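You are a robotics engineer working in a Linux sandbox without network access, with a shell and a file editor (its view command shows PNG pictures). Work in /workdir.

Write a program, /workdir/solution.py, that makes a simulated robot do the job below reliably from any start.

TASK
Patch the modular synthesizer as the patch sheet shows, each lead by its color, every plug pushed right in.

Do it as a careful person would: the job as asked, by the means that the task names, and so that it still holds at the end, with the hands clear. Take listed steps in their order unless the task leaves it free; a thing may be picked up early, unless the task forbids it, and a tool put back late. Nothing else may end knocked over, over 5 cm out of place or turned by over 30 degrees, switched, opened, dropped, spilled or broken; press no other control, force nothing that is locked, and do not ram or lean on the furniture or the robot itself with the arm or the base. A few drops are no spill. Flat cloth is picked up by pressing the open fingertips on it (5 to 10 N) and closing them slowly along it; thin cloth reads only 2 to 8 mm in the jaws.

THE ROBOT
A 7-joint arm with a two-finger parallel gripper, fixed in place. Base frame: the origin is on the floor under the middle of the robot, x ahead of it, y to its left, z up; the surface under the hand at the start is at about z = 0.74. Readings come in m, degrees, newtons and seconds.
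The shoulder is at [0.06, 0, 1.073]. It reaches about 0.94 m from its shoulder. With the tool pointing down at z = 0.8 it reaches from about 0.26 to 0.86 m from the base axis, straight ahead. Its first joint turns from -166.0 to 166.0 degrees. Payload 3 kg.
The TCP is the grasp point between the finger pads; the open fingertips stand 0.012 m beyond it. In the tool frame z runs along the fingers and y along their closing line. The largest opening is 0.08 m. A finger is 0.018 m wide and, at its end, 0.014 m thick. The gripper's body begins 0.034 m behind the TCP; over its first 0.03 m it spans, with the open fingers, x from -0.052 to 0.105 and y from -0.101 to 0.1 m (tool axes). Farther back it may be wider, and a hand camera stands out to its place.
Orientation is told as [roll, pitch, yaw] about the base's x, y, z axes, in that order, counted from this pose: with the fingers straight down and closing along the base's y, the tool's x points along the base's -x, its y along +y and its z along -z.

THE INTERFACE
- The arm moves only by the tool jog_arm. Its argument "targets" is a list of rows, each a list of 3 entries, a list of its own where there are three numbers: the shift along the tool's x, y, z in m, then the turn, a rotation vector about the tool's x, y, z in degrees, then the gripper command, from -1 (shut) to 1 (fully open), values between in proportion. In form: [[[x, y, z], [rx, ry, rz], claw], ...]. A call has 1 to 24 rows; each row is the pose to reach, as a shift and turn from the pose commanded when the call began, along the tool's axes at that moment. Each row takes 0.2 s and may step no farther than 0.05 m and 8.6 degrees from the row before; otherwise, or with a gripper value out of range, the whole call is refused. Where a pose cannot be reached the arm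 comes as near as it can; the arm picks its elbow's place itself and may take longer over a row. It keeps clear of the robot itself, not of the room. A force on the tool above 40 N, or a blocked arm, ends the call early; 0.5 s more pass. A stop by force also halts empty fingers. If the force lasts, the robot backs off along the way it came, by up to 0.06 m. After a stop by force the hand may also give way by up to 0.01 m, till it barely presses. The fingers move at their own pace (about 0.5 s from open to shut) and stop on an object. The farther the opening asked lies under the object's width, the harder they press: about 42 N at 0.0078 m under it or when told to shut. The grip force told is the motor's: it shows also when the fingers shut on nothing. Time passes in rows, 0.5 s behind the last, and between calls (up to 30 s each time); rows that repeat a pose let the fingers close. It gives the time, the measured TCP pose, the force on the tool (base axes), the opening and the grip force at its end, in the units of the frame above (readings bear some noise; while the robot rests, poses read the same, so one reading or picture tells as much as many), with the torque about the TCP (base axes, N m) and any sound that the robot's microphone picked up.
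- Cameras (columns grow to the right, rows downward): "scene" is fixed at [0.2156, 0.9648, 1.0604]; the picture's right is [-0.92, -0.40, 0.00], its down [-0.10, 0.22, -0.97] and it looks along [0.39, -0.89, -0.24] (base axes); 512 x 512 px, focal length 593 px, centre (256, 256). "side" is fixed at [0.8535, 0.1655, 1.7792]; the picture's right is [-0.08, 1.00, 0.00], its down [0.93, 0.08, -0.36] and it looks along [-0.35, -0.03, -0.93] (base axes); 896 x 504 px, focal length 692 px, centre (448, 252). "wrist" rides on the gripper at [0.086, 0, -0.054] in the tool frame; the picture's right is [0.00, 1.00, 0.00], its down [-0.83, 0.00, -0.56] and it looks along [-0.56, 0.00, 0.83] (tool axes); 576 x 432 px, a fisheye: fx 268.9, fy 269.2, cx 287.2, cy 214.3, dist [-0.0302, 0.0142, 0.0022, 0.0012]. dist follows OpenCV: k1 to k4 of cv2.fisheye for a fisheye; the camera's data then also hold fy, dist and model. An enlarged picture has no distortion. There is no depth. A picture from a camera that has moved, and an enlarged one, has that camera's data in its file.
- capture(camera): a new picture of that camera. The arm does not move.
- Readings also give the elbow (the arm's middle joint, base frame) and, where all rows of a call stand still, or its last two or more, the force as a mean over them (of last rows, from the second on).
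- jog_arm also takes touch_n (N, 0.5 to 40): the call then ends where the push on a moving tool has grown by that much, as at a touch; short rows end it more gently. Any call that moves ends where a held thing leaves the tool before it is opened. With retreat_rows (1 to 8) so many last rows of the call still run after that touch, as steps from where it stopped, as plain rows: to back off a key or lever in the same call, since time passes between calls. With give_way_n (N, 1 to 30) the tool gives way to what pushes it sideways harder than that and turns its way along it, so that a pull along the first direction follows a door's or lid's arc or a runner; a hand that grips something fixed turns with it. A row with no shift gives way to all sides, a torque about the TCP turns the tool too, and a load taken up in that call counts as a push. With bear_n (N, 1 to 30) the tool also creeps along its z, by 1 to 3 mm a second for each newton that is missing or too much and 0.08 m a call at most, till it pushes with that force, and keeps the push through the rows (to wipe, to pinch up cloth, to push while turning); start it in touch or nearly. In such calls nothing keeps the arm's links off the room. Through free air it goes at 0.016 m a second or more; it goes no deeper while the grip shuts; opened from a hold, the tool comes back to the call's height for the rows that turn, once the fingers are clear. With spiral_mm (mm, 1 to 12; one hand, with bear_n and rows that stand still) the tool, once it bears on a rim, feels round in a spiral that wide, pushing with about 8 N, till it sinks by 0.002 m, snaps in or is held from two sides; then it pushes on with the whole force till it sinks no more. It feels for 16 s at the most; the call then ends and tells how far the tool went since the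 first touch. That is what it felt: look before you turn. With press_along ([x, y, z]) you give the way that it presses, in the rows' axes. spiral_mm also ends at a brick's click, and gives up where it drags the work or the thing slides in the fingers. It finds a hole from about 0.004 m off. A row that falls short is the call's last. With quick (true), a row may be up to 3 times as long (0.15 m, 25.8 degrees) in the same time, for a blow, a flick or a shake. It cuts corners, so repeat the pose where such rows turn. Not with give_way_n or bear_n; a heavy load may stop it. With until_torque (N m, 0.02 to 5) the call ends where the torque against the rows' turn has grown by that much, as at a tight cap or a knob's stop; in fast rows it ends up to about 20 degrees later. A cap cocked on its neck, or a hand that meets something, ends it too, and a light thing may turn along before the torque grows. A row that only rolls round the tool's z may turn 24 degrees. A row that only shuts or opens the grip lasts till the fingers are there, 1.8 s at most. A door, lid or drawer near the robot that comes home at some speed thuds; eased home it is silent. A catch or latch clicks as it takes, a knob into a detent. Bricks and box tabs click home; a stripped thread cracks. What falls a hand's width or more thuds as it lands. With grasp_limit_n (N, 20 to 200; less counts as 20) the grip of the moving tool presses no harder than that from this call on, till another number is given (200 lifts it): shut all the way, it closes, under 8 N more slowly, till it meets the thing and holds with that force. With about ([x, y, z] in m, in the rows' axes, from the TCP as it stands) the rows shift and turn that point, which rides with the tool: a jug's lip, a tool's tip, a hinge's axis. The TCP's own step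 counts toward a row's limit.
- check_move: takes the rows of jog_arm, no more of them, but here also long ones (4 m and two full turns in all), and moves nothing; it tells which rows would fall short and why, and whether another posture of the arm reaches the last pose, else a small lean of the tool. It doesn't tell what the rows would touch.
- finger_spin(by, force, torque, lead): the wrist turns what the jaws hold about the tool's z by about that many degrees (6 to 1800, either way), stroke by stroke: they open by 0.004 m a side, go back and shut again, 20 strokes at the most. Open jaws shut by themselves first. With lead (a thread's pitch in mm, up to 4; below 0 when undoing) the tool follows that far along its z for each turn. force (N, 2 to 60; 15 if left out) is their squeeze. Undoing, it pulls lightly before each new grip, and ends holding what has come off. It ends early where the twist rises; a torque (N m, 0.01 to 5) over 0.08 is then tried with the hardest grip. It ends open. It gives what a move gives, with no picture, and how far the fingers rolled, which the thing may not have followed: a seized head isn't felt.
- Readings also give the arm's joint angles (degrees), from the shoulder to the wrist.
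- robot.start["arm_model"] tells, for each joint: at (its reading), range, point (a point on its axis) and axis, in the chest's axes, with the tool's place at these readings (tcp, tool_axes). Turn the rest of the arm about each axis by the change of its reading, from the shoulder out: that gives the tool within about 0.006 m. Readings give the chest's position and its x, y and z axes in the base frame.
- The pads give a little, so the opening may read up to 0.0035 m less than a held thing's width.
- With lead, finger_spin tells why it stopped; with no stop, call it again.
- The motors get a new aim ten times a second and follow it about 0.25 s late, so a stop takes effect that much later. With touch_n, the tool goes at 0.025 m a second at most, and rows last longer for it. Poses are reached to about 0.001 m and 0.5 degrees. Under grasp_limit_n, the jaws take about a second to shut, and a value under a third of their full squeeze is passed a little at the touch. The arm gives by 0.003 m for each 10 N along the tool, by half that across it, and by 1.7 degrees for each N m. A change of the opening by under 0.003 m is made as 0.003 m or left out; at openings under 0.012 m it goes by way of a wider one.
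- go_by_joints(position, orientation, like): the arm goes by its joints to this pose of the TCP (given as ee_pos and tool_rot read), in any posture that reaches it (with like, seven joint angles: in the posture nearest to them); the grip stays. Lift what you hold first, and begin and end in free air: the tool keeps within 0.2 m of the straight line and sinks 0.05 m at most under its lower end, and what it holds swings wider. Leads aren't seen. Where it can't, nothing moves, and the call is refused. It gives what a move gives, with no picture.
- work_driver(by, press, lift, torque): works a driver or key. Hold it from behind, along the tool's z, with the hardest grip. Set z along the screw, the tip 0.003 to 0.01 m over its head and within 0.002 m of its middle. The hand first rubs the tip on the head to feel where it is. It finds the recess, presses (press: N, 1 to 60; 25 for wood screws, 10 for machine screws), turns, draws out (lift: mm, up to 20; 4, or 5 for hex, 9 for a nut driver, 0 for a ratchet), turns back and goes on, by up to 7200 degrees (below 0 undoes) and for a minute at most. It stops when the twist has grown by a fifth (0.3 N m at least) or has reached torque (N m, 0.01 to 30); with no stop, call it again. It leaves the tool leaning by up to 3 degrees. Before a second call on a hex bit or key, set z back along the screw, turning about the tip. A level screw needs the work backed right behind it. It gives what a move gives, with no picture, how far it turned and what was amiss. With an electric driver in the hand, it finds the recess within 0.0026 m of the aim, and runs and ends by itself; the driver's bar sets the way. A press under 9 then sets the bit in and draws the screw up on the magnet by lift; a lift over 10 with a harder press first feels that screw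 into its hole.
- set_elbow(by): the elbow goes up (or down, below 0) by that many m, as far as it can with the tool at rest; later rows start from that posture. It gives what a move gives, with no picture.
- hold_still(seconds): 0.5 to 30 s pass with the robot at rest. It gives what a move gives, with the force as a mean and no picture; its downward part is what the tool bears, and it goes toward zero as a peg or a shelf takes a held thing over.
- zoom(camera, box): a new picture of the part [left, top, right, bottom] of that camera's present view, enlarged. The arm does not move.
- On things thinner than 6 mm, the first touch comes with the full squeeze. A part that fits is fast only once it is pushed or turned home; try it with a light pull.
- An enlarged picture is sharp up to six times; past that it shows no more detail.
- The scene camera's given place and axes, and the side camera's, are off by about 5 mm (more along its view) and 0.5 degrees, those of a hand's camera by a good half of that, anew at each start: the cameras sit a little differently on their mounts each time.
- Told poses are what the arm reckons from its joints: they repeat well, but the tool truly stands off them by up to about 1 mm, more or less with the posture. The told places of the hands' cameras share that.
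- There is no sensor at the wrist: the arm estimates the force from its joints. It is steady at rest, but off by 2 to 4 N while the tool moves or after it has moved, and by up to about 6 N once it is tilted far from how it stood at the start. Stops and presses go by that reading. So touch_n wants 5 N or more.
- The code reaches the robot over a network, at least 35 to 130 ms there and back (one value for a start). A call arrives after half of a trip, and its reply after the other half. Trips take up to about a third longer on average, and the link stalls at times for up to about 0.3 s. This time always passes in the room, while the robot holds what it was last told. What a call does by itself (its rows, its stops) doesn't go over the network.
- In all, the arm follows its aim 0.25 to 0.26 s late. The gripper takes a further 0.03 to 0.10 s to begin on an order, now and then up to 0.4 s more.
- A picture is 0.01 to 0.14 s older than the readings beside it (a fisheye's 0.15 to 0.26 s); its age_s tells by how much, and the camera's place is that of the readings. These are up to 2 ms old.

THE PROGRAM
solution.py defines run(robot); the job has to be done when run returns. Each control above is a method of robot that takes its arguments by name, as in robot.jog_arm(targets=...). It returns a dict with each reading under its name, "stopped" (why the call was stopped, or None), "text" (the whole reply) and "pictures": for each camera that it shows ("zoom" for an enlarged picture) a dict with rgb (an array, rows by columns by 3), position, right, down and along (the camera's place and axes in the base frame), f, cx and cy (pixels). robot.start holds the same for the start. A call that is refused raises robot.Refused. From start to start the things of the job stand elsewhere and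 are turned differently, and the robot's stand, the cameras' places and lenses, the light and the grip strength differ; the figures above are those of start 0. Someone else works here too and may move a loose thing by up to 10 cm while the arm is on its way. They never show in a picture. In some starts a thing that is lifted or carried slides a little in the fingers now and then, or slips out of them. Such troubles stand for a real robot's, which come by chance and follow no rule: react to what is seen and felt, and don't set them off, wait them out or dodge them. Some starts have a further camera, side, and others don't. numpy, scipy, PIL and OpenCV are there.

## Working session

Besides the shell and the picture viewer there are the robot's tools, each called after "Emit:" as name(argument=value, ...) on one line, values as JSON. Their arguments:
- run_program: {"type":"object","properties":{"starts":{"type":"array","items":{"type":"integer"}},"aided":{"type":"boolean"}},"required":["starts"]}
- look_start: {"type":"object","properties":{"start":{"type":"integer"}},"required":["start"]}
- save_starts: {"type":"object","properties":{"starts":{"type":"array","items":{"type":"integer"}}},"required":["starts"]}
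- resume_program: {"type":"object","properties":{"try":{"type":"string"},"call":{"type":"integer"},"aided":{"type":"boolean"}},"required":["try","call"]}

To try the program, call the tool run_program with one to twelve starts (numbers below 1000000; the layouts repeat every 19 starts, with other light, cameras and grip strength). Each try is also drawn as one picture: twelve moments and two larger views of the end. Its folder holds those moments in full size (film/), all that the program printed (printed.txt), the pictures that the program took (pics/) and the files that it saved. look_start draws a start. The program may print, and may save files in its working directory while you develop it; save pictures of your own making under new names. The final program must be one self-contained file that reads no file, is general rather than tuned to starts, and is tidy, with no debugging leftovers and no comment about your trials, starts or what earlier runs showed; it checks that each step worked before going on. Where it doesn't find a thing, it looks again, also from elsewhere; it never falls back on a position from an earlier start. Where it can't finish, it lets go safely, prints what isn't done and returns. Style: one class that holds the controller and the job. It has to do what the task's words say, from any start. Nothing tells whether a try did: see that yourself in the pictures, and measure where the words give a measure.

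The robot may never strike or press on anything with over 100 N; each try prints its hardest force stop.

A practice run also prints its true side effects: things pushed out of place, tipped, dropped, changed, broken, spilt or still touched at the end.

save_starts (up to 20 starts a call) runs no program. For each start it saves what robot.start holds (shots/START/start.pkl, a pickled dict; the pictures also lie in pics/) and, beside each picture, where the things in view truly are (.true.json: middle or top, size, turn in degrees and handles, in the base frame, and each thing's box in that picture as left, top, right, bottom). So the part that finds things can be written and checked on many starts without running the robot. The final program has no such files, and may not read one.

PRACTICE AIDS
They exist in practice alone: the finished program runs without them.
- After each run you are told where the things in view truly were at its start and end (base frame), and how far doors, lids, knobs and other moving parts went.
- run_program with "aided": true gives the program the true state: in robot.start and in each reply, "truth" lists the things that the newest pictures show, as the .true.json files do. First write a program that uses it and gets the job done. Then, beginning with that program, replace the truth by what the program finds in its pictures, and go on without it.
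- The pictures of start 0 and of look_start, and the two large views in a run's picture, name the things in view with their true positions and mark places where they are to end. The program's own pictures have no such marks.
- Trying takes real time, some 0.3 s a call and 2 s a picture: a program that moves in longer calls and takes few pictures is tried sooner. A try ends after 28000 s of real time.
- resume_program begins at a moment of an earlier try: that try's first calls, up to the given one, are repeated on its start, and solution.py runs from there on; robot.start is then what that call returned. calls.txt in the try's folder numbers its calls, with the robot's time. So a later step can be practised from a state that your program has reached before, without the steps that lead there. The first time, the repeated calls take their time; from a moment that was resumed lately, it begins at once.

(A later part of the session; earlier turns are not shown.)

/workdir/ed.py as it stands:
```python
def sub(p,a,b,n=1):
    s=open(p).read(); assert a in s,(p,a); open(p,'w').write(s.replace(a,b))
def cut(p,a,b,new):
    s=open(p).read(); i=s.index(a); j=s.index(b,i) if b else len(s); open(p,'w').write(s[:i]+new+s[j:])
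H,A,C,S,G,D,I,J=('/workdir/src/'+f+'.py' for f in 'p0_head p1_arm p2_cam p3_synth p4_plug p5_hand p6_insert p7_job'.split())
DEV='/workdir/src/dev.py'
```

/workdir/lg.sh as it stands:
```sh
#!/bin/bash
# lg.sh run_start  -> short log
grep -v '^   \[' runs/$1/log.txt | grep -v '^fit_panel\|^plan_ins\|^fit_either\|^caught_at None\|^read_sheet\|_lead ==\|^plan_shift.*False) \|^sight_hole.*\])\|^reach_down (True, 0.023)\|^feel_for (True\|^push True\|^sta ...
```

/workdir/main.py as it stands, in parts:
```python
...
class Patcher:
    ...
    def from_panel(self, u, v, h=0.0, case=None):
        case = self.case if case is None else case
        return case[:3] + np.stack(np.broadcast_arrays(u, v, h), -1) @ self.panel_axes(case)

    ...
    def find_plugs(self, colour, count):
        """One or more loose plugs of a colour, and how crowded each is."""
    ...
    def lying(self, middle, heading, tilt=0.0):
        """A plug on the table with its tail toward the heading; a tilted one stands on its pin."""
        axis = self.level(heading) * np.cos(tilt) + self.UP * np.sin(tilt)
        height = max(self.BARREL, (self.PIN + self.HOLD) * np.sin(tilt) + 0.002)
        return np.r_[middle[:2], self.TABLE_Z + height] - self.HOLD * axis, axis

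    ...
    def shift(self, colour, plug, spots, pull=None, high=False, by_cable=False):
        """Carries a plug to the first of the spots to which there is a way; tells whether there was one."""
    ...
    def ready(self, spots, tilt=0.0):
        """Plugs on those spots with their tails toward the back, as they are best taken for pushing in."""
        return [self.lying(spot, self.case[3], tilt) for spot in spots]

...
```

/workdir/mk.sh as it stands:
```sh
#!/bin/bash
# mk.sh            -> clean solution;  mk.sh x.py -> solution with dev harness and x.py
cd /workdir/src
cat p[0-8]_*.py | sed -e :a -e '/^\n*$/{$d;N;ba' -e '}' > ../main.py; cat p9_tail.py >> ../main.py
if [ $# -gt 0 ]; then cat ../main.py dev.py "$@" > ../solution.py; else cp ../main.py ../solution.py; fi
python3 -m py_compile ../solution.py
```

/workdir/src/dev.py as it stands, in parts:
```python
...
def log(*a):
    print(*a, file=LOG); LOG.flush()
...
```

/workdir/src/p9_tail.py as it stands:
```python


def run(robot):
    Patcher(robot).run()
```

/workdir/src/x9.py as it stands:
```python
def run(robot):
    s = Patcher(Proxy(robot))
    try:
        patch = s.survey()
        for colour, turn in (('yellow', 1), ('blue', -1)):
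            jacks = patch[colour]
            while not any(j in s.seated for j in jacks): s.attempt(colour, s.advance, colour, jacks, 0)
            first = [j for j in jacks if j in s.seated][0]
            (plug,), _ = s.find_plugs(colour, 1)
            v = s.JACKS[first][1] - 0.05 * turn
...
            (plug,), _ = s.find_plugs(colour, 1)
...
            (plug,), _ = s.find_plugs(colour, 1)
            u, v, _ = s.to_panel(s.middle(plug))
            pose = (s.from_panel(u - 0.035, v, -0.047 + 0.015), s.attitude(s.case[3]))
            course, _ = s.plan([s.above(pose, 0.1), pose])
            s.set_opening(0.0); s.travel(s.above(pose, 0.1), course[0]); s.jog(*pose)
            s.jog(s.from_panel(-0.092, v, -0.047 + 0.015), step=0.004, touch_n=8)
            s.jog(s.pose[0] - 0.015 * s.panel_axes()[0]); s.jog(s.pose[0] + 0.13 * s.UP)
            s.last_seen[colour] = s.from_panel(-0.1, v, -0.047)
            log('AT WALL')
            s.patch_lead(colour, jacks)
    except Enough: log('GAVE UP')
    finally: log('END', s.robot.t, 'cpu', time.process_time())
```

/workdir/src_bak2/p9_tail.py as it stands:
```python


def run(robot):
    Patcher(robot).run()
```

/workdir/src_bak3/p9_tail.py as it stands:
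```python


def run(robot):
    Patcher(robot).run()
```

Emit:
run_program(starts=[7,6], aided=true)

```text
start 7: the program crashed; ended at 139 s after 112 calls; force stops 0; side effects: synth yellow lead a is still touched; picture: runs/030_start7/film.png
truly, at the start (base frame, m): yellow patch lead middle [0.671, -0.224, 0.743]; yellow patch plug middle [0.563, -0.22, 0.746], turned -82.0 degrees; yellow patch plug middle [0.568, -0.257, 0.746], turned -82.0 degrees; green patch lead middle [0.722, 0.382, 0.743]; green patch plug middle [0.616, 0.401, 0.746], turned -90.0 degrees; green patch plug middle [0.616, 0.363, 0.746], turned -90.0 degrees; red patch lead middle [0.67, -0.292, 0.743]; red patch plug middle [0.562, -0.296, 0.746], turned -78.0 degrees; red patch plug middle [0.57, -0.333, 0.746], turned -78.0 degrees; blue patch lead middle [0.668, 0.278, 0.743]; blue patch plug middle [0.568, 0.235, 0.746], turned -57.0 degrees; blue patch plug middle [0.588, 0.203, 0.746], turned -57.0 degrees; purple patch lead middle [0.785, -0.372, 0.743]; purple patch plug middle [0.68, -0.398, 0.746], turned -66.0 degrees; purple patch plug middle [0.696, -0.433, 0.746], turned -66.0 degrees
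truly, at the end (base frame, m): yellow patch lead middle [0.742, 0.157, 0.807]; yellow patch plug middle [0.655, 0.065, 0.754], turned -39.0 degrees; yellow patch plug middle [0.779, 0.111, 0.798], turned -89.0 degrees; green patch lead middle [0.722, 0.382, 0.743]; green patch plug middle [0.616, 0.401, 0.746], turned -90.0 degrees; green patch plug middle [0.616, 0.363, 0.746], turned -90.0 degrees; red patch lead middle [0.67, -0.292, 0.743]; red patch plug middle [0.562, -0.296, 0.746], turned -78.0 degrees; red patch plug middle [0.57, -0.333, 0.746], turned -78.0 degrees; blue patch lead middle [0.668, 0.278, 0.743]; blue patch plug middle [0.568, 0.235, 0.746], turned -57.0 degrees; blue patch plug middle [0.588, 0.203, 0.746], turned -57.0 degrees; purple patch lead middle [0.785, -0.372, 0.743]; purple patch plug middle [0.68, -0.398, 0.746], turned -66.0 degrees; purple patch plug middle [0.696, -0.433, 0.746], turned -66.0 degrees; modular synthesizer middle [0.78, 0.016, 0.77], turned -89.0 degrees
Traceback (most recent call last):
  File "solution.py", line 1665, in run
    log('PUT', s.shift(colour, plug, [spot], high=True))
               ~~~~~~~^^^^^^^^^^^^^^^^^^^^^^^^^^^^^^^^^
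  File "solution.py", line 1116, in shift
    self.take(None if by_cable else colour, plug, grasp, joints, anywhere=not by_cable)
    ~~~~~~~~~^^^^^^^^^^^^^^^^^^^^^^^^^^^^^^^^^^^^^^^^^^^^^^^^^^^^^^^^^^^^^^^^^^^^^^^^^^
  File "solution.py", line 1600, in g
    try: r = f(s, *a, **k)
             ~^^^^^^^^^^^^
  File "solution.py", line 1048, in take
    raise self.Trouble("the fingers did not get it")
<run_path>.Patcher.Trouble: the fingers did not get it

start 6: the program ran to its end; ended at 432 s after 322 calls; force stops 0; side effects: none; picture: runs/030_start6/film.png
truly, at the start (base frame, m): yellow patch lead middle [0.561, 0.149, 0.743]; yellow patch plug middle [0.455, 0.122, 0.746], turned -67.0 degrees; yellow patch plug middle [0.473, 0.089, 0.746], turned -66.0 degrees; green patch lead middle [0.124, 0.727, 0.743]; green patch plug middle [0.051, 0.647, 0.746], turned -32.0 degrees; green patch plug middle [0.083, 0.626, 0.746], turned -32.0 degrees; red patch lead middle [0.659, 0.178, 0.744]; red patch plug middle [0.583, 0.101, 0.746], turned -33.0 degrees; red patch plug middle [0.617, 0.078, 0.746], turned -33.0 degrees; blue patch lead middle [0.191, 0.517, 0.743]; blue patch plug middle [0.117, 0.437, 0.746], turned -33.0 degrees; blue patch plug middle [0.149, 0.417, 0.746], turned -33.0 degrees; purple patch lead middle [0.701, 0.075, 0.743]; purple patch plug middle [0.649, -0.019, 0.746], turned -19.0 degrees; purple patch plug middle [0.685, -0.032, 0.746], turned -19.0 degrees; modular synthesizer middle [0.407, 0.411, 0.77], turned -39.0 degrees
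truly, at the end (base frame, m): yellow patch lead middle [0.344, 0.542, 0.85]; yellow patch plug middle [0.274, 0.518, 0.799], turned -85.0 degrees; yellow patch plug middle [0.333, 0.471, 0.798], turned -28.0 degrees; green patch lead middle [0.124, 0.727, 0.743]; green patch plug middle [0.051, 0.647, 0.746], turned -32.0 degrees; green patch plug middle [0.083, 0.626, 0.746], turned -32.0 degrees; red patch lead middle [0.66, 0.178, 0.743]; red patch plug middle [0.583, 0.101, 0.746], turned -35.0 degrees; red patch plug middle [0.617, 0.078, 0.746], turned -33.0 degrees; blue patch lead middle [0.523, 0.395, 0.837]; blue patch plug middle [0.481, 0.351, 0.799], turned -40.0 degrees; blue patch plug middle [0.511, 0.328, 0.798], turned 51.0 degrees; purple patch lead middle [0.701, 0.075, 0.743]; purple patch plug middle [0.649, -0.019, 0.746], turned -19.0 degrees; purple patch plug middle [0.685, -0.032, 0.746], turned -19.0 degrees; modular synthesizer middle [0.407, 0.411, 0.77], turned -39.0 degrees
```

```bash
cd /workdir; for n in 7 6; do ./lg.sh 030_start$n 170 | grep -v '^unfold\|^sight_tip'; echo; done
```

```text
find_case [0.7802 0.0153 0.787 0.0144] 
find_plugs yellow [[-210 -270 -41] hd7 tl1 cr0.00 [-215 -232 -41] hd7 tl1 cr0.00] 
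take yellow [0 37 7] [-210 -270 -41] hd7 tl0 
find_plugs yellow [[-124 77 -30] hd30 tl30 cr0.00] 
plan_shift [-124 77 -30] hd30 tl30 -> [-120 45 -41] hd90 tl0 high True 
reach_down True 0.042 
take TROUBLE the fingers did not get it
END 138.6 cpu 8.318986274

find_case [0.4031 0.4097 0.787 0.8931] 
find_plugs yellow [[-190 -221 -40] hd-28 tl1 cr0.00 [-203 -257 -40] hd-28 tl1 cr0.00] 
take yellow [0 44 -28] [-203 -257 -41] hd-28 tl0 
find_plugs yellow [[-122 82 -29] hd26 tl32 cr0.00] 
PUT False
find_plugs yellow [[-122 81 -29] hd26 tl32 cr0.00] 
AT WALL
find_plugs yellow [[-96 88 -22] hd26 tl43 cr0.00] 
take yellow [0 -5 26] [-95 88 -22] hd27 tl43 
find_plugs blue [[-152 204 -40] hd6 tl1 cr0.00 [-156 242 -40] hd6 tl1 cr0.00] 
take blue [0 37 6] [-155 242 -41] hd6 tl0 
push False 
press_home  
find_plugs blue [[-120 -73 -28] hd-20 tl34 cr0.00] 
PUT False
find_plugs blue [[-120 -73 -28] hd-20 tl34 cr0.00] 
AT WALL
find_plugs blue [[-119 -74 -28] hd-22 tl34 cr0.00] 
take blue [0 4 -22] [-119 -74 -28] hd-22 tl34 
END 431.6 cpu 15.909599099
```

```bash
cd /workdir; tail -9 runs/030_start7/log.txt | cut -c1-130 | sed 's/ q\[[^]]*\]//'; grep -B9 -A14 '^push False' runs/030_start6/log.txt | cut -c1-170 | sed 's/ q\[[^]]*\]//'
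python3 - <<'E'
from ed import *
sub('src/x9.py', """            spot = s.lying(s.from_panel(-0.12, v), s.case[3] + turn * np.pi / 2)
            log('PUT', s.shift(colour, plug, [spot], high=True))
""", """            log('PUT', s.shift(colour, plug, s.ready([s.from_panel(-0.2, v)]), high=True))
            (plug,), _ = s.find_plugs(colour, 1)
            log('PUT', s.shift(colour, plug, [s.lying(s.from_panel(u, v), s.case[3] + turn * 1.5) for u in (-0.12, -0.14, -0.16, -0.18)]))
""")
E
./mk.sh x9.py
```

```text
   [106] go_ t131.2 p[0.655, 0.091, 0.8256] r[0.1, 0.0, -89.3] F[0.2, -1.5, 1.3] op0.0497 
   [108] zoom
   [109] jog t133.8 p[0.655, 0.0922, 0.7865] r[-0.2, -0.2, -90.5] F[-0.7, -1.5, 1.1] op0.0418 
   [110] jog t136.6 p[0.6558, 0.0924, 0.7626] r[0.2, 0.1, -90.5] F[-1.3, -1.9, 2.5] op0.0418 
reach_down (True, 0.042) 
   [111] zoom
   [112] jog t138.6 p[0.6556, 0.0924, 0.7623] r[0.2, 0.1, -90.5] F[-0.5, -2.0, 1.6] op0.005 
take TROUBLE the fingers did not get it
END 138.6 cpu 8.318986274
   [226] jog t292.9 p[0.4742, 0.3438, 0.8153] r[0.3, -52.5, 50.7] F[0.9, -2.4, -1.4] op0.0105 stopped in row 11: the force on the tool
feel_for (True, [0, -53, 0]) 
   [227] jog t296.8 p[0.4742, 0.3438, 0.8086] r[0.4, -52.9, 50.9] F[1.8, -4.4, 19.4] op0.0105 
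   [228] jog t298.4 p[0.4741, 0.3437, 0.8075] r[0.3, -53.1, 51.0] F[-0.3, -2.7, 23.4] op0.0105 
   [229] jog t299.9 p[0.474, 0.3437, 0.8073] r[0.4, -53.2, 51.0] F[-0.6, -2.9, 28.0] op0.0105 
   [230] jog t301.5 p[0.474, 0.3438, 0.8051] r[0.4, -53.2, 51.0] F[-0.7, -2.6, 28.9] op0.0105 
   [231] jog t303.1 p[0.4739, 0.3439, 0.8037] r[0.4, -53.3, 50.9] F[-0.8, -2.8, 31.2] op0.0105 
   [232] jog t308.0 p[0.4741, 0.3437, 0.8033] r[0.3, -53.2, 50.9] F[1.3, -4.2, 29.7] op0.0105 
   [233] jog t309.2 p[0.4742, 0.3439, 0.8034] r[0.1, -52.7, 51.2] F[2.6, -3.4, 14.9] op0.0105 
push False 
   [234] jog t311.4 p[0.4741, 0.3439, 0.8037] r[0.0, -52.8, 51.3] F[0.1, -2.5, 0.2] op0.0226 
   [235] jog t312.9 p[0.4534, 0.3186, 0.8237] r[0.2, -52.3, 51.2] F[1.1, -2.3, -1.8] op0.0226 
   [236] jog t314.1 p[0.4512, 0.3158, 0.9112] r[0.2, -52.2, 51.1] F[1.3, -2.9, -3.4] op0.0226 
   [237] go_ t315.9 p[0.4396, 0.2873, 0.8975] r[4.1, -34.9, 58.7] F[1.0, -2.9, -1.7] op0.0226 
   [238] go_ t317.6 p[0.4492, 0.2738, 0.906] r[0.0, -23.2, 68.3] F[0.5, -2.0, -1.0] op0.0226 
   [240] zoom
stands_in (('blue', 'FILTER OUT'), 1.76) 
   [241] jog t320.1 p[0.4493, 0.2738, 0.906] r[0.0, -23.2, 68.2] F[0.5, -2.1, -0.6] op0.0226 
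   [242] go_ t321.9 p[0.4609, 0.3275, 0.905] r[0.1, -8.6, 50.7] F[0.8, -2.8, -1.0] op0.0226 
   [243] jog t326.1 p[0.4798, 0.3498, 0.8348] r[0.2, -8.6, 51.2] F[0.2, -1.9, 1.1] op0.0226 
   [244] jog t327.4 p[0.4798, 0.3498, 0.8348] r[0.1, -8.6, 51.2] F[0.0, -2.0, 1.0] op0.0035 
   [245] jog t331.2 p[0.4804, 0.3506, 0.8345] r[0.2, -9.2, 51.2] F[-5.3, -5.2, 34.4] op0.0035 
   [246] jog t336.1 p[0.4801, 0.3507, 0.8334] r[0.0, -9.4, 51.2] F[-3.3, -2.0, 30.9] op0.0035  heard: snap
   [247] jog t337.3 p[0.4796, 0.3508, 0.8335] r[-0.1, -9.0, 51.3] F[-0.5, -1.1, 14.5] op0.0035 
```

Emit:
run_program(starts=[7,6], aided=true)

```text
start 7: the program ran to its end; ended at 576 s after 488 calls; force stops 0; side effects: none; picture: runs/031_start7/film.png
truly, at the start (base frame, m): yellow patch lead middle [0.671, -0.224, 0.743]; yellow patch plug middle [0.563, -0.22, 0.746], turned -82.0 degrees; yellow patch plug middle [0.568, -0.257, 0.746], turned -82.0 degrees; green patch lead middle [0.722, 0.382, 0.743]; green patch plug middle [0.616, 0.401, 0.746], turned -90.0 degrees; green patch plug middle [0.616, 0.363, 0.746], turned -90.0 degrees; red patch lead middle [0.67, -0.292, 0.743]; red patch plug middle [0.562, -0.296, 0.746], turned -78.0 degrees; red patch plug middle [0.57, -0.333, 0.746], turned -78.0 degrees; blue patch lead middle [0.668, 0.278, 0.743]; blue patch plug middle [0.568, 0.235, 0.746], turned -57.0 degrees; blue patch plug middle [0.588, 0.203, 0.746], turned -57.0 degrees; purple patch lead middle [0.785, -0.372, 0.743]; purple patch plug middle [0.68, -0.398, 0.746], turned -66.0 degrees; purple patch plug middle [0.696, -0.433, 0.746], turned -66.0 degrees
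truly, at the end (base frame, m): yellow patch lead middle [0.728, 0.146, 0.794]; yellow patch plug middle [0.696, 0.025, 0.746], turned -9.0 degrees; yellow patch plug middle [0.778, 0.111, 0.798], turned -87.0 degrees; green patch lead middle [0.722, 0.382, 0.743]; green patch plug middle [0.616, 0.401, 0.746], turned -90.0 degrees; green patch plug middle [0.616, 0.363, 0.746], turned -90.0 degrees; red patch lead middle [0.67, -0.292, 0.743]; red patch plug middle [0.562, -0.296, 0.746], turned -78.0 degrees; red patch plug middle [0.57, -0.333, 0.746], turned -78.0 degrees; blue patch lead middle [0.78, -0.056, 0.818]; blue patch plug middle [0.781, -0.079, 0.801], turned -78.0 degrees; blue patch plug middle [0.782, -0.117, 0.798], turned 94.0 degrees; purple patch lead middle [0.785, -0.372, 0.743]; purple patch plug middle [0.68, -0.398, 0.746], turned -66.0 degrees; purple patch plug middle [0.696, -0.433, 0.746], turned -66.0 degrees; modular synthesizer middle [0.78, 0.016, 0.77], turned -89.0 degrees
yellow lead: no way was found to take the plug
yellow lead: no way was found to take the plug
yellow lead: no way was found to take the plug
yellow lead: no way was found to take the plug

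start 6: the program ran to its end; ended at 706 s after 557 calls; force stops 0; side effects: none; picture: runs/031_start6/film.png
truly, at the start (base frame, m): yellow patch lead middle [0.561, 0.149, 0.743]; yellow patch plug middle [0.455, 0.122, 0.746], turned -67.0 degrees; yellow patch plug middle [0.473, 0.089, 0.746], turned -66.0 degrees; green patch lead middle [0.124, 0.727, 0.743]; green patch plug middle [0.051, 0.647, 0.746], turned -32.0 degrees; green patch plug middle [0.083, 0.626, 0.746], turned -32.0 degrees; red patch lead middle [0.659, 0.178, 0.744]; red patch plug middle [0.583, 0.101, 0.746], turned -33.0 degrees; red patch plug middle [0.617, 0.078, 0.746], turned -33.0 degrees; blue patch lead middle [0.191, 0.517, 0.743]; blue patch plug middle [0.117, 0.437, 0.746], turned -33.0 degrees; blue patch plug middle [0.149, 0.417, 0.746], turned -33.0 degrees; purple patch lead middle [0.701, 0.075, 0.743]; purple patch plug middle [0.649, -0.019, 0.746], turned -19.0 degrees; purple patch plug middle [0.685, -0.032, 0.746], turned -19.0 degrees; modular synthesizer middle [0.407, 0.411, 0.77], turned -39.0 degrees
truly, at the end (base frame, m): yellow patch lead middle [0.323, 0.456, 0.828]; yellow patch plug middle [0.23, 0.395, 0.753], turned 134.0 degrees; yellow patch plug middle [0.274, 0.518, 0.799], turned 125.0 degrees; green patch lead middle [0.124, 0.727, 0.743]; green patch plug middle [0.051, 0.647, 0.746], turned -32.0 degrees; green patch plug middle [0.083, 0.626, 0.746], turned -32.0 degrees; red patch lead middle [0.66, 0.178, 0.743]; red patch plug middle [0.583, 0.101, 0.746], turned -35.0 degrees; red patch plug middle [0.617, 0.078, 0.746], turned -33.0 degrees; blue patch lead middle [0.46, 0.357, 0.813]; blue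 patch plug middle [0.481, 0.351, 0.799], turned -38.0 degrees; blue patch plug middle [0.51, 0.328, 0.798], turned 153.0 degrees; purple patch lead middle [0.701, 0.075, 0.743]; purple patch plug middle [0.649, -0.019, 0.746], turned -19.0 degrees; purple patch plug middle [0.685, -0.032, 0.746], turned -19.0 degrees; modular synthesizer middle [0.407, 0.411, 0.77], turned -39.0 degrees
yellow lead: no way was found to take the plug
yellow lead: no way was found to take the plug
```

```bash
cd /workdir; for n in 7 6; do ./lg.sh 031_start$n 170 | grep -v '^unfold\|^sight_tip'; echo; done
```

```text
find_case [0.7802 0.0153 0.787 0.0144] 
find_plugs yellow [[-210 -270 -40] hd7 tl1 cr0.00 [-215 -232 -41] hd7 tl1 cr0.00] 
take yellow [0 37 7] [-210 -270 -41] hd7 tl0 
find_plugs yellow [[-138 175 -32] hd-10 tl26 cr0.00] 
plan_shift [-138 175 -32] hd-10 tl26 -> [-200 45 -41] hd0 tl0 high True 
take yellow [0 -26 -10] [-138 175 -32] hd-10 tl28 
PUT True
find_plugs yellow [[-188 53 -39] hd38 tl5 cr0.00] 
plan_shift [-188 53 -39] hd38 tl5 -> [-180 45 -41] hd86 tl0 False True 
take yellow [0 -5 38] [-189 53 -39] hd38 tl7 
PUT True
find_plugs yellow [[-176 45 -39] hd47 tl5 cr0.00] 
AT WALL
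find_plugs yellow [[-83 15 -40] hd82 tl3 cr0.00] cpu5
finish_lead TROUBLE no way was found to take the plug
find_plugs yellow [[-83 16 -40] hd81 tl-1 cr0.00] 
finish_lead TROUBLE no way was found to take the plug
cable_piece None 
cable_in_air None 
stir  
find_plugs yellow [[-83 16 -40] hd82 tl1 cr0.00] 
finish_lead TROUBLE no way was found to take the plug
find_plugs yellow [[-83 16 -39] hd82 tl2 cr0.00] 
finish_lead TROUBLE no way was found to take the plug
cable_piece None 
cable_in_air None 
stir  
find_plugs blue [[-184 193 -40] hd32 tl1 cr0.00 [-204 225 -40] hd32 tl1 cr0.00] 
take blue [0 37 32] [-204 225 -41] hd32 tl0 
find_plugs blue [[-135 -65 -31] hd-26 tl29 cr0.00] 
plan_shift [-135 -65 -31] hd-26 tl29 -> [-200 -45 -41] hd0 tl0 high True 
take blue [0 -29 -26] [-136 -64 -30] hd-26 tl30 
PUT True
find_plugs blue [[-203 -49 -37] hd-3 tl12 cr0.00] 
plan_shift [-203 -49 -37] hd-3 tl12 -> [-180 -45 -41] hd-86 tl0 False True 
take blue [0 -12 -3] [-204 -49 -37] hd-3 tl13 
PUT True
find_plugs blue [[-196 -42 -40] hd-28 tl1 cr0.00] 
AT WALL
find_plugs blue [[-165 -59 -34] hd-18 tl20 cr0.00] 
take blue [0 18 -18] [-165 -59 -35] hd-17 tl20 
END 576.2 cpu 28.940144434

find_case [0.4029 0.4098 0.787 0.8931] 
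find_plugs yellow [[-190 -221 -41] hd-28 tl1 cr0.00 [-204 -256 -41] hd-28 tl1 cr0.00] 
take yellow [0 44 -28] [-203 -257 -41] hd-28 tl0 
find_plugs yellow [[-123 77 -29] hd28 tl31 cr0.00] 
plan_shift [-123 77 -29] hd28 tl31 -> [-200 45 -41] hd0 tl0 high True 
take yellow [0 -11 28] [-123 77 -29] hd28 tl32 
PUT True
find_plugs yellow [[-178 52 -38] hd40 tl8 cr0.00] 
plan_shift [-178 52 -38] hd40 tl8 -> [-180 45 -41] hd86 tl0 False True 
take yellow [0 -8 40] [-178 51 -38] hd40 tl9 
PUT True
find_plugs yellow [[-171 47 -38] hd44 tl8 cr0.00] 
AT WALL
find_plugs yellow [[-78 40 -36] hd90 tl13 cr0.25] cpu4
finish_lead TROUBLE no way was found to take the plug
find_plugs yellow [[-78 39 -36] hd91 tl13 cr0.27] cpu4
finish_lead TROUBLE no way was found to take the plug
cable_piece None 
cable_in_air [-3 95 49] hd42 tl74 
plan_shift [-3 95 49] hd42 tl74 -> [-60 333 -41] hd0 tl0 False True 
take None [0 57 -138] [-3 95 49] hd42 tl74  
stir  
find_plugs yellow [[-92 334 -39] hd3 tl0 cr0.00] 
take yellow [0 37 3] [-92 334 -41] hd3 tl0 
find_plugs blue [[-152 204 -40] hd6 tl0 cr0.00 [-156 242 -40] hd6 tl0 cr0.00] 
take blue [0 37 6] [-155 243 -41] hd6 tl0 
find_plugs blue [[-125 -69 -29] hd-19 tl32 cr0.00] 
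plan_shift [-125 -69 -29] hd-19 tl32 -> [-200 -45 -41] hd0 tl0 high True 
take blue [0 -12 -19] [-125 -69 -29] hd-19 tl33 
PUT True
find_plugs blue [[-214 -52 -37] hd6 tl13 cr0.00] 
plan_shift [-214 -52 -37] hd6 tl13 -> [-180 -45 -41] hd-86 tl0 False True 
take blue [0 -13 6] [-215 -52 -37] hd6 tl14 
PUT True
find_plugs blue [[-206 -46 -40] hd-28 tl1 cr0.00] 
AT WALL
find_plugs blue [[-165 -60 -35] hd-18 tl20 cr0.00] 
take blue [0 18 -18] [-165 -60 -35] hd-18 tl20 
END 705.9 cpu 28.55903198
```

```bash
cd /workdir; ls; wc -l src/*; cat mk.sh; cat lg.sh
```

```text
__pycache__
ba.py
ba0.pkl
base.py
e1.py
e10.py
e11.py
e2.py
e3.py
e4.py
e5.py
e6.py
e7.py
e8.py
e9.py
ed.py
fnd.py
kin.py
kin_body.py
lay.py
lg.sh
lg2.sh
lk.py
main.py
mk.sh
mkres.py
montage.py
off.py
pf.sh
pics
runs
shots
solution.py
src
src_bak1
src_bak2
src_bak3
start0
synths.pkl
t1.py
t10.py
t11.py
t12.py
t13.py
t14.py
t15.py
t16.py
t17.py
t18.out
t18.py
t19.py
t19b.py
t2.py
t20.py
t21.py
t22.py
t23.py
t24.py
t25.py
t26.py
t27.py
t3.py
t4.py
t5.py
t6.py
t7.py
t8.py
t9.py
view
    84 src/dev.py
   184 src/p0_head.py
   194 src/p1_arm.py
    87 src/p2_cam.py
   236 src/p3_synth.py
   234 src/p4_plug.py
   240 src/p5_hand.py
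   185 src/p6_insert.py
   204 src/p7_job.py
     4 src/p9_tail.py
     1 src/x0.py
    14 src/x1.py
    11 src/x2.py
    31 src/x3.py
    14 src/x4.py
    12 src/x5.py
    33 src/x6.py
    25 src/x7.py
    16 src/x8.py
    26 src/x9.py
  1835 total
#!/bin/bash
# mk.sh            -> clean solution;  mk.sh x.py -> solution with dev harness and x.py
cd /workdir/src
cat p[0-8]_*.py | sed -e :a -e '/^\n*$/{$d;N;ba' -e '}' > ../main.py; cat p9_tail.py >> ../main.py
if [ $# -gt 0 ]; then cat ../main.py dev.py "$@" > ../solution.py; else cp ../main.py ../solution.py; fi
python3 -m py_compile ../solution.py
#!/bin/bash
# lg.sh run_start  -> short log
grep -v '^   \[' runs/$1/log.txt | grep -v '^fit_panel\|^plan_ins\|^fit_either\|^caught_at None\|^read_sheet\|_lead ==\|^plan_shift.*False) \|^sight_hole.*\])\|^reach_down (True, 0.023)\|^feel_for (True\|^push True\|^stands_in.* -\?[01]\.' | tr -d "'(),"  | sed 's/ err\[[^]]*\] T[-0-9]*//g' | cut -c1-${2:-150}
```

```bash
cd /workdir; cat src/p0_head.py src/p1_arm.py
```

```text
"""Patches a modular synthesizer as its patch sheet shows.

Lengths are in metres and angles in radians. The panel frame has its origin in the middle of the
front panel, u toward the back of the case, v to its left and h up. A plug's pose is the middle
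of its barrel's front face and the unit axis from there to the tail.
"""
import collections
import contextlib
import itertools

import cv2
import numpy as np
from scipy import ndimage
from scipy.optimize import least_squares, minimize
from scipy.spatial.transform import Rotation


class Patcher:
    """The controller and the job."""

    UP = np.array([0.0, 0.0, 1.0])
    TOOL_DOWN = np.diag([-1.0, 1.0, -1.0])
    TABLE_Z = 0.74

    CASE_HALF = np.array([0.074, 0.205])
    CASE_HEIGHT = 0.047
    FRONT_FOOT = (-0.05, 0.17)
    CHEEK = 0.1975
    MODULE_WIDTH = 0.076
    JACKS = {
        "SEQUENCER PITCH": (0.0, 0.171), "SEQUENCER CLOCK": (-0.04, 0.171),
        "SEQUENCER GATE": (-0.04, 0.133), "OSCILLATOR PITCH": (0.0, 0.095),
        "OSCILLATOR RAMP": (0.0, 0.057), "OSCILLATOR PULSE": (-0.04, 0.057),
        "ENVELOPE GATE": (-0.04, 0.019), "ENVELOPE OUT": (-0.04, -0.019),
        "FILTER IN": (0.0, -0.057), "FILTER CUTOFF": (-0.04, -0.057),
        "FILTER OUT": (0.0, -0.095), "AMPLIFIER IN": (0.0, -0.133),
        "AMPLIFIER LEVEL": (-0.04, -0.133), "AMPLIFIER OUT": (-0.04, -0.171),
    }

    HUES = {"red": 2, "yellow": 46, "green": 129, "blue": 224, "purple": 269}

    DIAGRAM_SCALE = 1.05
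    DIAGRAM_HEIGHT = 0.13
    SHEET_LEAN = np.radians(30)
    SHEET_BOX = ((-0.2, -0.215, -0.1), (0.105, 0.215, 0.0))

    # A plug's outline as (distance behind the barrel's front face, radius).
    PROFILE = np.array([(s, 6.0) for s in (1.5, 3, 4.5, 6, 10, 14, 18, 21, 23)]
                       + [(25, 5.55), (26, 5.1), (27, 4.65), (29.5, 3.43), (31.5, 3.21), (33.5, 2.99),
                          (35.5, 2.77)]) / 1000
    BARREL = 0.006
    PIN = 0.014
    TAIL = 0.037
    LEAD = 0.41     # a lead's length without its pins
    HOLD = 0.017    # how far behind the front face the pads take the barrel
    OVER = 0.065    # how high over a grasp the hand takes its last look
    HANG = 0.345    # how high a plug has to be held for the rest of its lead to hang free
    LEANING = 0.47  # the tilt of a plug that stands on its pin, held up by the arch of its cable
    GAP = 0.023     # the opening with which the fingers pass a plug

    # Points on the hull of the hand and wrist, without the fingers, in the tool frame.
    HAND = np.array(
        [(x, y, z) for x, z in ((-0.02, -0.034), (0.0, -0.034), (0.02, -0.034), (-0.024, -0.06), (0.024, -0.06),
                                (-0.03, -0.09), (0.03, -0.09)) for y in np.linspace(-0.1, 0.1, 26)]
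        + [(x, y, z) for x, z in ((-0.052, -0.043), (-0.052, -0.066), (-0.052, -0.09), (0.05, -0.065),
                                  (0.074, -0.062), (0.098, -0.046), (0.111, -0.066))
           for y in (-0.017, 0.0, 0.017)]
        + [(r * np.cos(a), r * np.sin(a), z) for r, z in ((0.044, -0.107), (0.055, -0.15), (0.06, -0.21))
           for a in np.arange(8) * np.pi / 4])
    MAST = np.array([-0.16, 0.17])

    class Trouble(Exception):
        """A step that did not work."""

    class Snag(Trouble):
        """A lead that is held fast."""

    def __init__(self, robot):
        self.robot = robot
        self.state = robot.start
        self.opening = robot.start["opening"]
        self.lens = robot.start["pictures"]["wrist"]
        self.mount = np.zeros(6)    # error of the wrist camera's place and axes, in its own axes
        self.white = np.ones(3)     # the colour of grey things in the wrist camera
        self.case = None            # x, y, z and heading of the panel frame
        self.sheet = None           # origin and axes of the diagram on the sheet
        self.edge = None            # outward normal and offset of the table's front edge
        self.seated = {}            # jack name -> colour of the plug in it
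        self.firm = set()           # the jacks whose plugs have snapped in or borne the hardest push
        self.sure = set()           # the jacks whose plugs have also been seen to be right in
        self.case_home = None       # the panel frame before a lead was got out from under the case
        self.last_seen = {}         # colour -> where its loose plugs lay
        self.overview = None        # the last wide picture of loose plugs
        self.pulls = collections.Counter()      # colour -> tries to get its lead from under the case
        self.shifts = collections.Counter()     # colour -> how often its second plug was laid anew
        self.snags = collections.Counter()      # colour -> how often its lead did not come along
        self.barred = collections.deque(maxlen=4)   # postures that the arm could not get to
        self.trail = []             # the poses and postures through which the held plug has come

        model = robot.start["arm_model"]
        chest = np.array(robot.start["chest axes"]).T
        origin = np.array(robot.start["chest position"])
        self.joint_zero = np.radians(model["at"])
        self.joint_range = np.radians(model["range"])
        self.joint_points = np.array(model["point"]) @ chest.T + origin
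        self.joint_axes = self.unit(np.array(model["axis"]) @ chest.T)
        self.tool_zero = (chest @ model["tcp"] + origin, chest @ np.array(model["tool_axes"]).T)
        self.random = np.random.default_rng(0)
        self.seeds = self.random.uniform(*self.joint_range.T, (200, 7))
        self.seeds[:, 1:3] = self.seeds[:, 1:3] * 0.5 + (0.5, 0)

    # ------------------------------------------------------------------ geometry

    @staticmethod
    def unit(vectors):
        return vectors / np.maximum(np.linalg.norm(vectors, axis=-1, keepdims=True), 1e-12)

    @staticmethod
    def level(heading):
        """The level unit vector with that heading."""
        return np.array([np.cos(heading), np.sin(heading), 0.0])

    @classmethod
    def attitude(cls, heading, pitch=0.0, roll=0.0):
        """Tool axes; a positive pitch leans the wrist toward the heading, away from the camera."""
        return Rotation.from_euler("xyz", [roll, pitch, heading]).as_matrix() @ cls.TOOL_DOWN

    @staticmethod
    def between(first, last, step, turn):
        """Evenly spaced poses after the first one, up to the last."""
        shift = last[0] - first[0]
        spin = Rotation.from_matrix(first[1].T @ last[1]).as_rotvec()
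        count = int(np.ceil(max(np.linalg.norm(shift) / step, np.linalg.norm(spin) / turn, 1e-6)))
        return [(first[0] + shift * k / count, first[1] @ Rotation.from_rotvec(spin * k / count).as_matrix())
                for k in range(1, count + 1)]

    def panel_axes(self, case=None):
        heading = (self.case if case is None else case)[3]
        return np.array([self.level(heading), self.level(heading + np.pi / 2), self.UP])

    def from_panel(self, u, v, h=0.0, case=None):
        case = self.case if case is None else case
        return case[:3] + np.stack(np.broadcast_arrays(u, v, h), -1) @ self.panel_axes(case)

    def to_panel(self, points):
        return (points - self.case[:3]) @ self.panel_axes().T

    @staticmethod
    def box_distance(points, low, high):
        outside = np.maximum(np.subtract(low, points), np.subtract(points, high))
        return np.linalg.norm(np.maximum(outside, 0), axis=-1) + np.minimum(outside.max(-1), 0)

    def case_distance(self, points):
        """Level distance of points from the case."""
        return self.box_distance(self.to_panel(points)[..., :2], -self.CASE_HALF, self.CASE_HALF)

    def clearance(self, points, loops=False):
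        """Distance of points from the case, its knobs, the seated plugs and the sheet.

        With loops, the room that the patched leads take up counts too.
        """
        if self.case is None:
            return points[..., 2] - (self.TABLE_Z + 0.2)
        local = self.to_panel(points)
        boxes = [((*-self.CASE_HALF, -1), (*self.CASE_HALF, 0.003)), ((0.025, -0.19, -1), (0.045, 0.19, 0.014))]
        for u, v in map(self.JACKS.get, self.seated):
            boxes.append(((u, v - 0.01, -1), (0.15, v + 0.01, 0.08)) if loops else
                         ((u - 0.005, v - 0.005, -1), (u + 0.005, v + 0.005, 0.04)))
        gaps = [self.box_distance(local, *box) for box in boxes]
        if self.sheet is None:
            gaps.append(self.box_distance(local, (0.15, -0.4, -1), (1, 0.4, 0.25)))
        else:
            gaps.append(self.box_distance((points - self.sheet[0]) @ self.sheet[1].T, *self.SHEET_BOX))
        return np.min(gaps, axis=0)

    def hand_clearance(self, position, axes, loops=False):
        """Least distance of the hand from the things; the fingertips alone may be at a top."""
        fingers = [(x, side * (self.GAP / 2 + width), z) for x in (-0.009, 0.009) for side in (-1, 1)
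                   for width, z in ((0.0, 0.012), (0.014, 0.012), (0.019, -0.015))]
        points = np.asarray(position)[..., None, :] + np.r_[self.HAND, fingers] @ np.swapaxes(axes, -1, -2)
        points[..., len(self.HAND):, 2] += 0.005
        over_table = points[..., 2].min(-1) - self.TABLE_Z
        return np.minimum(self.clearance(points, loops).min(-1), over_table)

    # ------------------------------------------------------------------ arm postures

    def forward(self, joints):
        """Tool position and axes, and each joint's point and axis, for rows of joint angles."""
        turn = np.tile(np.eye(3), (len(joints), 1, 1))
        shift = np.zeros((len(joints), 3))
        points, axes = [], []
        for point, axis, angle in zip(self.joint_points, self.joint_axes, (joints - self.joint_zero).T):
            points.append(turn @ point + shift)
            axes.append(turn @ axis)
            skew = np.cross(np.eye(3), axis)
            angle = angle[:, None, None]
            turn = turn @ (np.eye(3) + np.sin(angle) * skew + (1 - np.cos(angle)) * (skew @ skew))
            shift = points[-1] - turn @ point
        return turn @ self.tool_zero[0] + shift, turn @ self.tool_zero[1], np.stack(points, 1), np.stack(axes, 1)

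    def tool_pose(self, joints):
        position, axes, _, _ = self.forward(joints[None])
        return position[0], axes[0]

    def joint_room(self, joints):
        return np.minimum(joints - self.joint_range[:, 0], self.joint_range[:, 1] - joints)

    def inverse(self, joints, pose, rounds):
        """Postures near the given ones that reach a pose, and how far each is from its limits."""
        for _ in range(rounds):
            position, axes, points, lines = self.forward(joints)
            spin = Rotation.from_matrix(pose[1] @ axes.transpose(0, 2, 1)).as_rotvec()
            error = np.c_[pose[0] - position, 0.3 * spin]
            if np.abs(error).max() < 1e-4:
                break
            jacobian = np.concatenate([np.cross(lines, position[:, None] - points), 0.3 * lines], 2)
            weighted = jacobian * np.clip(self.joint_room(joints) / 0.6, 0.05, 1)[..., None]
            gram = jacobian.transpose(0, 2, 1) @ weighted + 5e-5 * np.eye(6)
            step = (weighted @ np.linalg.solve(gram, error[..., None]))[..., 0]
            step /= np.maximum(1, np.abs(step).max(1, keepdims=True) / 0.5)
            joints = np.clip(joints + step, *self.joint_range.T)
        reached = np.linalg.norm(error, axis=1) < 0.002
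        return joints, np.where(reached, np.minimum(self.joint_room(joints).min(1), self.arm_room(joints)), -1)

    def arm_room(self, joints):
        """How well the arm keeps off its own mast and column and off the table; 0 is too near."""
        position, _, points, _ = self.forward(joints)
        shoulder, elbow, wrist, flange = (points[:, k] for k in (0, 3, 4, 6))
        links = np.stack([(shoulder + elbow) / 2, elbow, 0.7 * elbow + 0.3 * wrist, 0.3 * elbow + 0.7 * wrist], 1)
        hand = np.stack([wrist, flange, position], 1)
        mast = np.linalg.norm(np.concatenate([links, hand], 1)[..., :2] - self.MAST, axis=2).min(1)
        column = np.linalg.norm(hand[..., :2] - shoulder[:, None, :2], axis=2).min(1)
        return 6 * np.min([mast - 0.12, column - 0.15, elbow[:, 2] - 0.97, wrist[:, 2] - self.TABLE_Z - 0.11], 0)

    def plan(self, poses, from_here=False):
        """Joint angles for a run of poses, and their least room; None where the arm cannot do it."""
        joints = self.joints[None] if from_here else np.r_[[self.joints], self.seeds]
        course, room, last = [], np.inf, self.pose if from_here else None
        for pose in poses:
            for part in self.between(last, pose, 0.06, 0.3) if last else [pose]:
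                joints, free = self.inverse(joints, part, 8 if last else 30)
                room = np.minimum(room, free)
                keep = room > 0.03
                for barred in self.barred:
                    keep &= np.abs(joints - barred).max(1) > 0.3
                if not keep.any():
                    return None, 0.0
                joints, room, course = joints[keep], room[keep], [rows[keep] for rows in course]
            course.append(joints)
            last = pose
        twist = np.maximum(np.abs(course)[..., 2].max(0) - 1.2, 0)
        change = np.linalg.norm(course[0] - self.joints, axis=1)
        best = np.argmax(np.minimum(room, 0.35) - 0.04 * change - 0.4 * twist)
        return [rows[best] for rows in course], room[best]

    # ------------------------------------------------------------------ moving

    @property
    def joints(self):
        return np.radians(self.state["joint angles"])

    @property
    def pose(self):
        turn = Rotation.from_euler("xyz", self.state["tool_rot"], degrees=True).as_matrix()
        return np.array(self.state["ee_pos"]), turn @ self.TOOL_DOWN

    def follow(self, poses, **options):
        """Moves through poses that lie near one another; tells whether the move ran to its end."""
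        position, axes = self.pose
        claw = float(np.clip(self.opening / 0.04 - 1, -1, 1))
        rows = [[((p - position) @ axes).tolist(), Rotation.from_matrix(axes.T @ r).as_rotvec(True).tolist(), claw]
                for p, r in poses]
        self.state = self.robot.jog_arm(targets=rows, **options)
        return not self.state["stopped"]

    def jog(self, position=None, axes=None, step=0.03, rest=0, **options):
        """Moves in a straight line; tells whether the move ran to its end."""
        here = self.pose
        goal = (here[0] if position is None else position, here[1] if axes is None else axes)
        poses = self.between(here, goal, step, 0.13) + [goal] * rest
        if not self.follow(poses[:24], **options):
            return False
        return len(poses) <= 24 or self.jog(*goal, step=step, rest=min(rest, 2), **options)

    def set_opening(self, opening):
        self.opening = opening
        self.jog(rest=2)

    def swing(self, pose, joints):
        """One move by joints."""
        angles = Rotation.from_matrix(pose[1] @ self.TOOL_DOWN).as_euler("xyz", degrees=True)
        self.state = self.robot.go_by_joints(position=pose[0].tolist(), orientation=angles.tolist(),
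                                             like=np.degrees(joints).tolist())
        if self.state["stopped"] or np.linalg.norm(self.pose[0] - pose[0]) > 0.01:
            raise self.Trouble(f"a move fell short: {self.state['stopped']}")

    def way_is_clear(self, postures):
        """Whether moves by joints through these postures keep off the things and the robot."""
        way = np.concatenate([np.linspace(a, b, 2 + int(15 * np.abs(b - a).max()))
                              for a, b in zip(postures, postures[1:])])
        position, axes, points, _ = self.forward(way)
        from_ends = np.linalg.norm(position[:, None, :2] - position[[0, -1], :2], axis=2)

        def keeps(room, enough, growth):
            """Less than enough room will do only near an end of the way that has as little."""
            at_ends = np.minimum(0.7 * room[[0, -1]], room[[0, -1]] - 0.01)
            return np.all(room > np.minimum((at_ends + growth * from_ends).min(1), enough))

        return bool(keeps(self.arm_room(way) + 0.1, 0, 0) and keeps(position[:, 2] - self.TABLE_Z, 0.1, 0.3)
                    and points[:, 4:, 2].max() < 1.42 and self.clearance(points[:, 4:]).min() > 0.06
                    and keeps(self.hand_clearance(position, axes, loops=True), 0.05, 0.3))

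    def raised(self, joints, height):
        """The posture that has the tool above its place, at that height over the table if it can."""
        position, axes = self.tool_pose(joints)
        if position[2] > self.TABLE_Z + height - 0.01:
            return joints
        return self.inverse(joints[None], (np.r_[position[:2], self.TABLE_Z + height], axes), 15)[0][0]

    def ways_to(self, joints, plain):
        """Runs of postures from the present one to another: plain ones if wanted, then random detours."""
        bearing = np.arctan2(*(self.pose[0] + self.tool_pose(joints)[0])[1::-1])
        home = np.array([bearing, -0.1, 0, 2.3, 0, 0.95, (self.joints[6] + joints[6]) / 2])
        limits = (self.joint_range + (0.15, -0.15)).T
        detours = [[np.clip(home + self.random.normal(0, spread, 7), *limits)] for spread in np.linspace(0, 0.7, 30)]
        for via, parts, height in itertools.product([[]] * plain + detours, (1, 3), (0.0, 0.18, 0.26, 0.34)):
            corners = [self.joints, *via, joints]
            stops = [stop for pair in zip(corners, corners[1:]) for stop in np.linspace(*pair, parts + 1)[:-1]]
            yield [self.joints, *(self.raised(stop, height) for stop in stops + [joints]), joints]

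    def travel(self, pose, joints):
        """Takes the empty hand to a pose and posture, over the things that are in the way."""
        for plain in (True, False, False):
            stops = next(filter(self.way_is_clear, self.ways_to(joints, plain)), None)
            if stops:
                with contextlib.suppress(self.robot.Refused):
                    for first, last in zip(stops, stops[1:]):
                        parts = int(np.ceil(np.abs(last - first).max() / 1.3 - 0.01))
                        for part in np.linspace(first, last, parts + 1)[1:]:
                            self.swing(pose if np.allclose(part, joints) else self.tool_pose(part), part)
                    return
            if not self.unfold() and not stops:
                break
        self.barred.append(joints)
        raise self.Trouble("there was no clear way for the arm")

    def unfold(self):
        """Takes the hand up and away from the robot if the arm is cramped; tells whether it did."""
        position, axes = self.pose
        goal = position + 0.06 * (self.UP + self.unit(position * (1, 1, 0)))
        cramped = self.joint_room(self.joints)[3] < 0.25 or self.arm_room(self.joints[None])[0] < 0.03
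        return bool(cramped and self.hand_clearance(goal, axes) > 0.01 and self.jog(goal))

    def glide(self, pose, joints):
        """One short move by joints or, where that is refused, in a straight line."""
        try:
            self.swing(pose, joints)
        except self.robot.Refused:
            if not self.jog(*pose) or np.linalg.norm(self.pose[0] - pose[0]) > 0.01:
                raise self.Trouble("the arm could not follow the way") from None

    def carry(self, poses, course, most=None):
        """Takes the held plug through planned poses; if the pull may grow by so much at most, it goes slowly."""
        unloaded = np.array(self.state["wrist_force"])
        for pose, joints in zip(poses, course):
            self.trail.append((self.pose, self.joints))
            if most:
                self.jog(*pose, touch_n=most + 5)
                pull = np.linalg.norm(self.state["wrist_force"] - unloaded)
                if "force" in (self.state["stopped"] or "") or pull > most:
                    raise self.Snag("the lead did not come along")
            if np.linalg.norm(self.pose[0] - pose[0]) > 0.005 or np.abs(self.joints - joints).max() > 0.1:
                self.glide(pose, joints)
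            if self.state["opening"] < 0.001:
                raise self.Trouble("the lead slipped out of the fingers")
            if np.linalg.norm(self.state["wrist_force"]) > 18:
                raise self.Snag("the lead caught on something")
```

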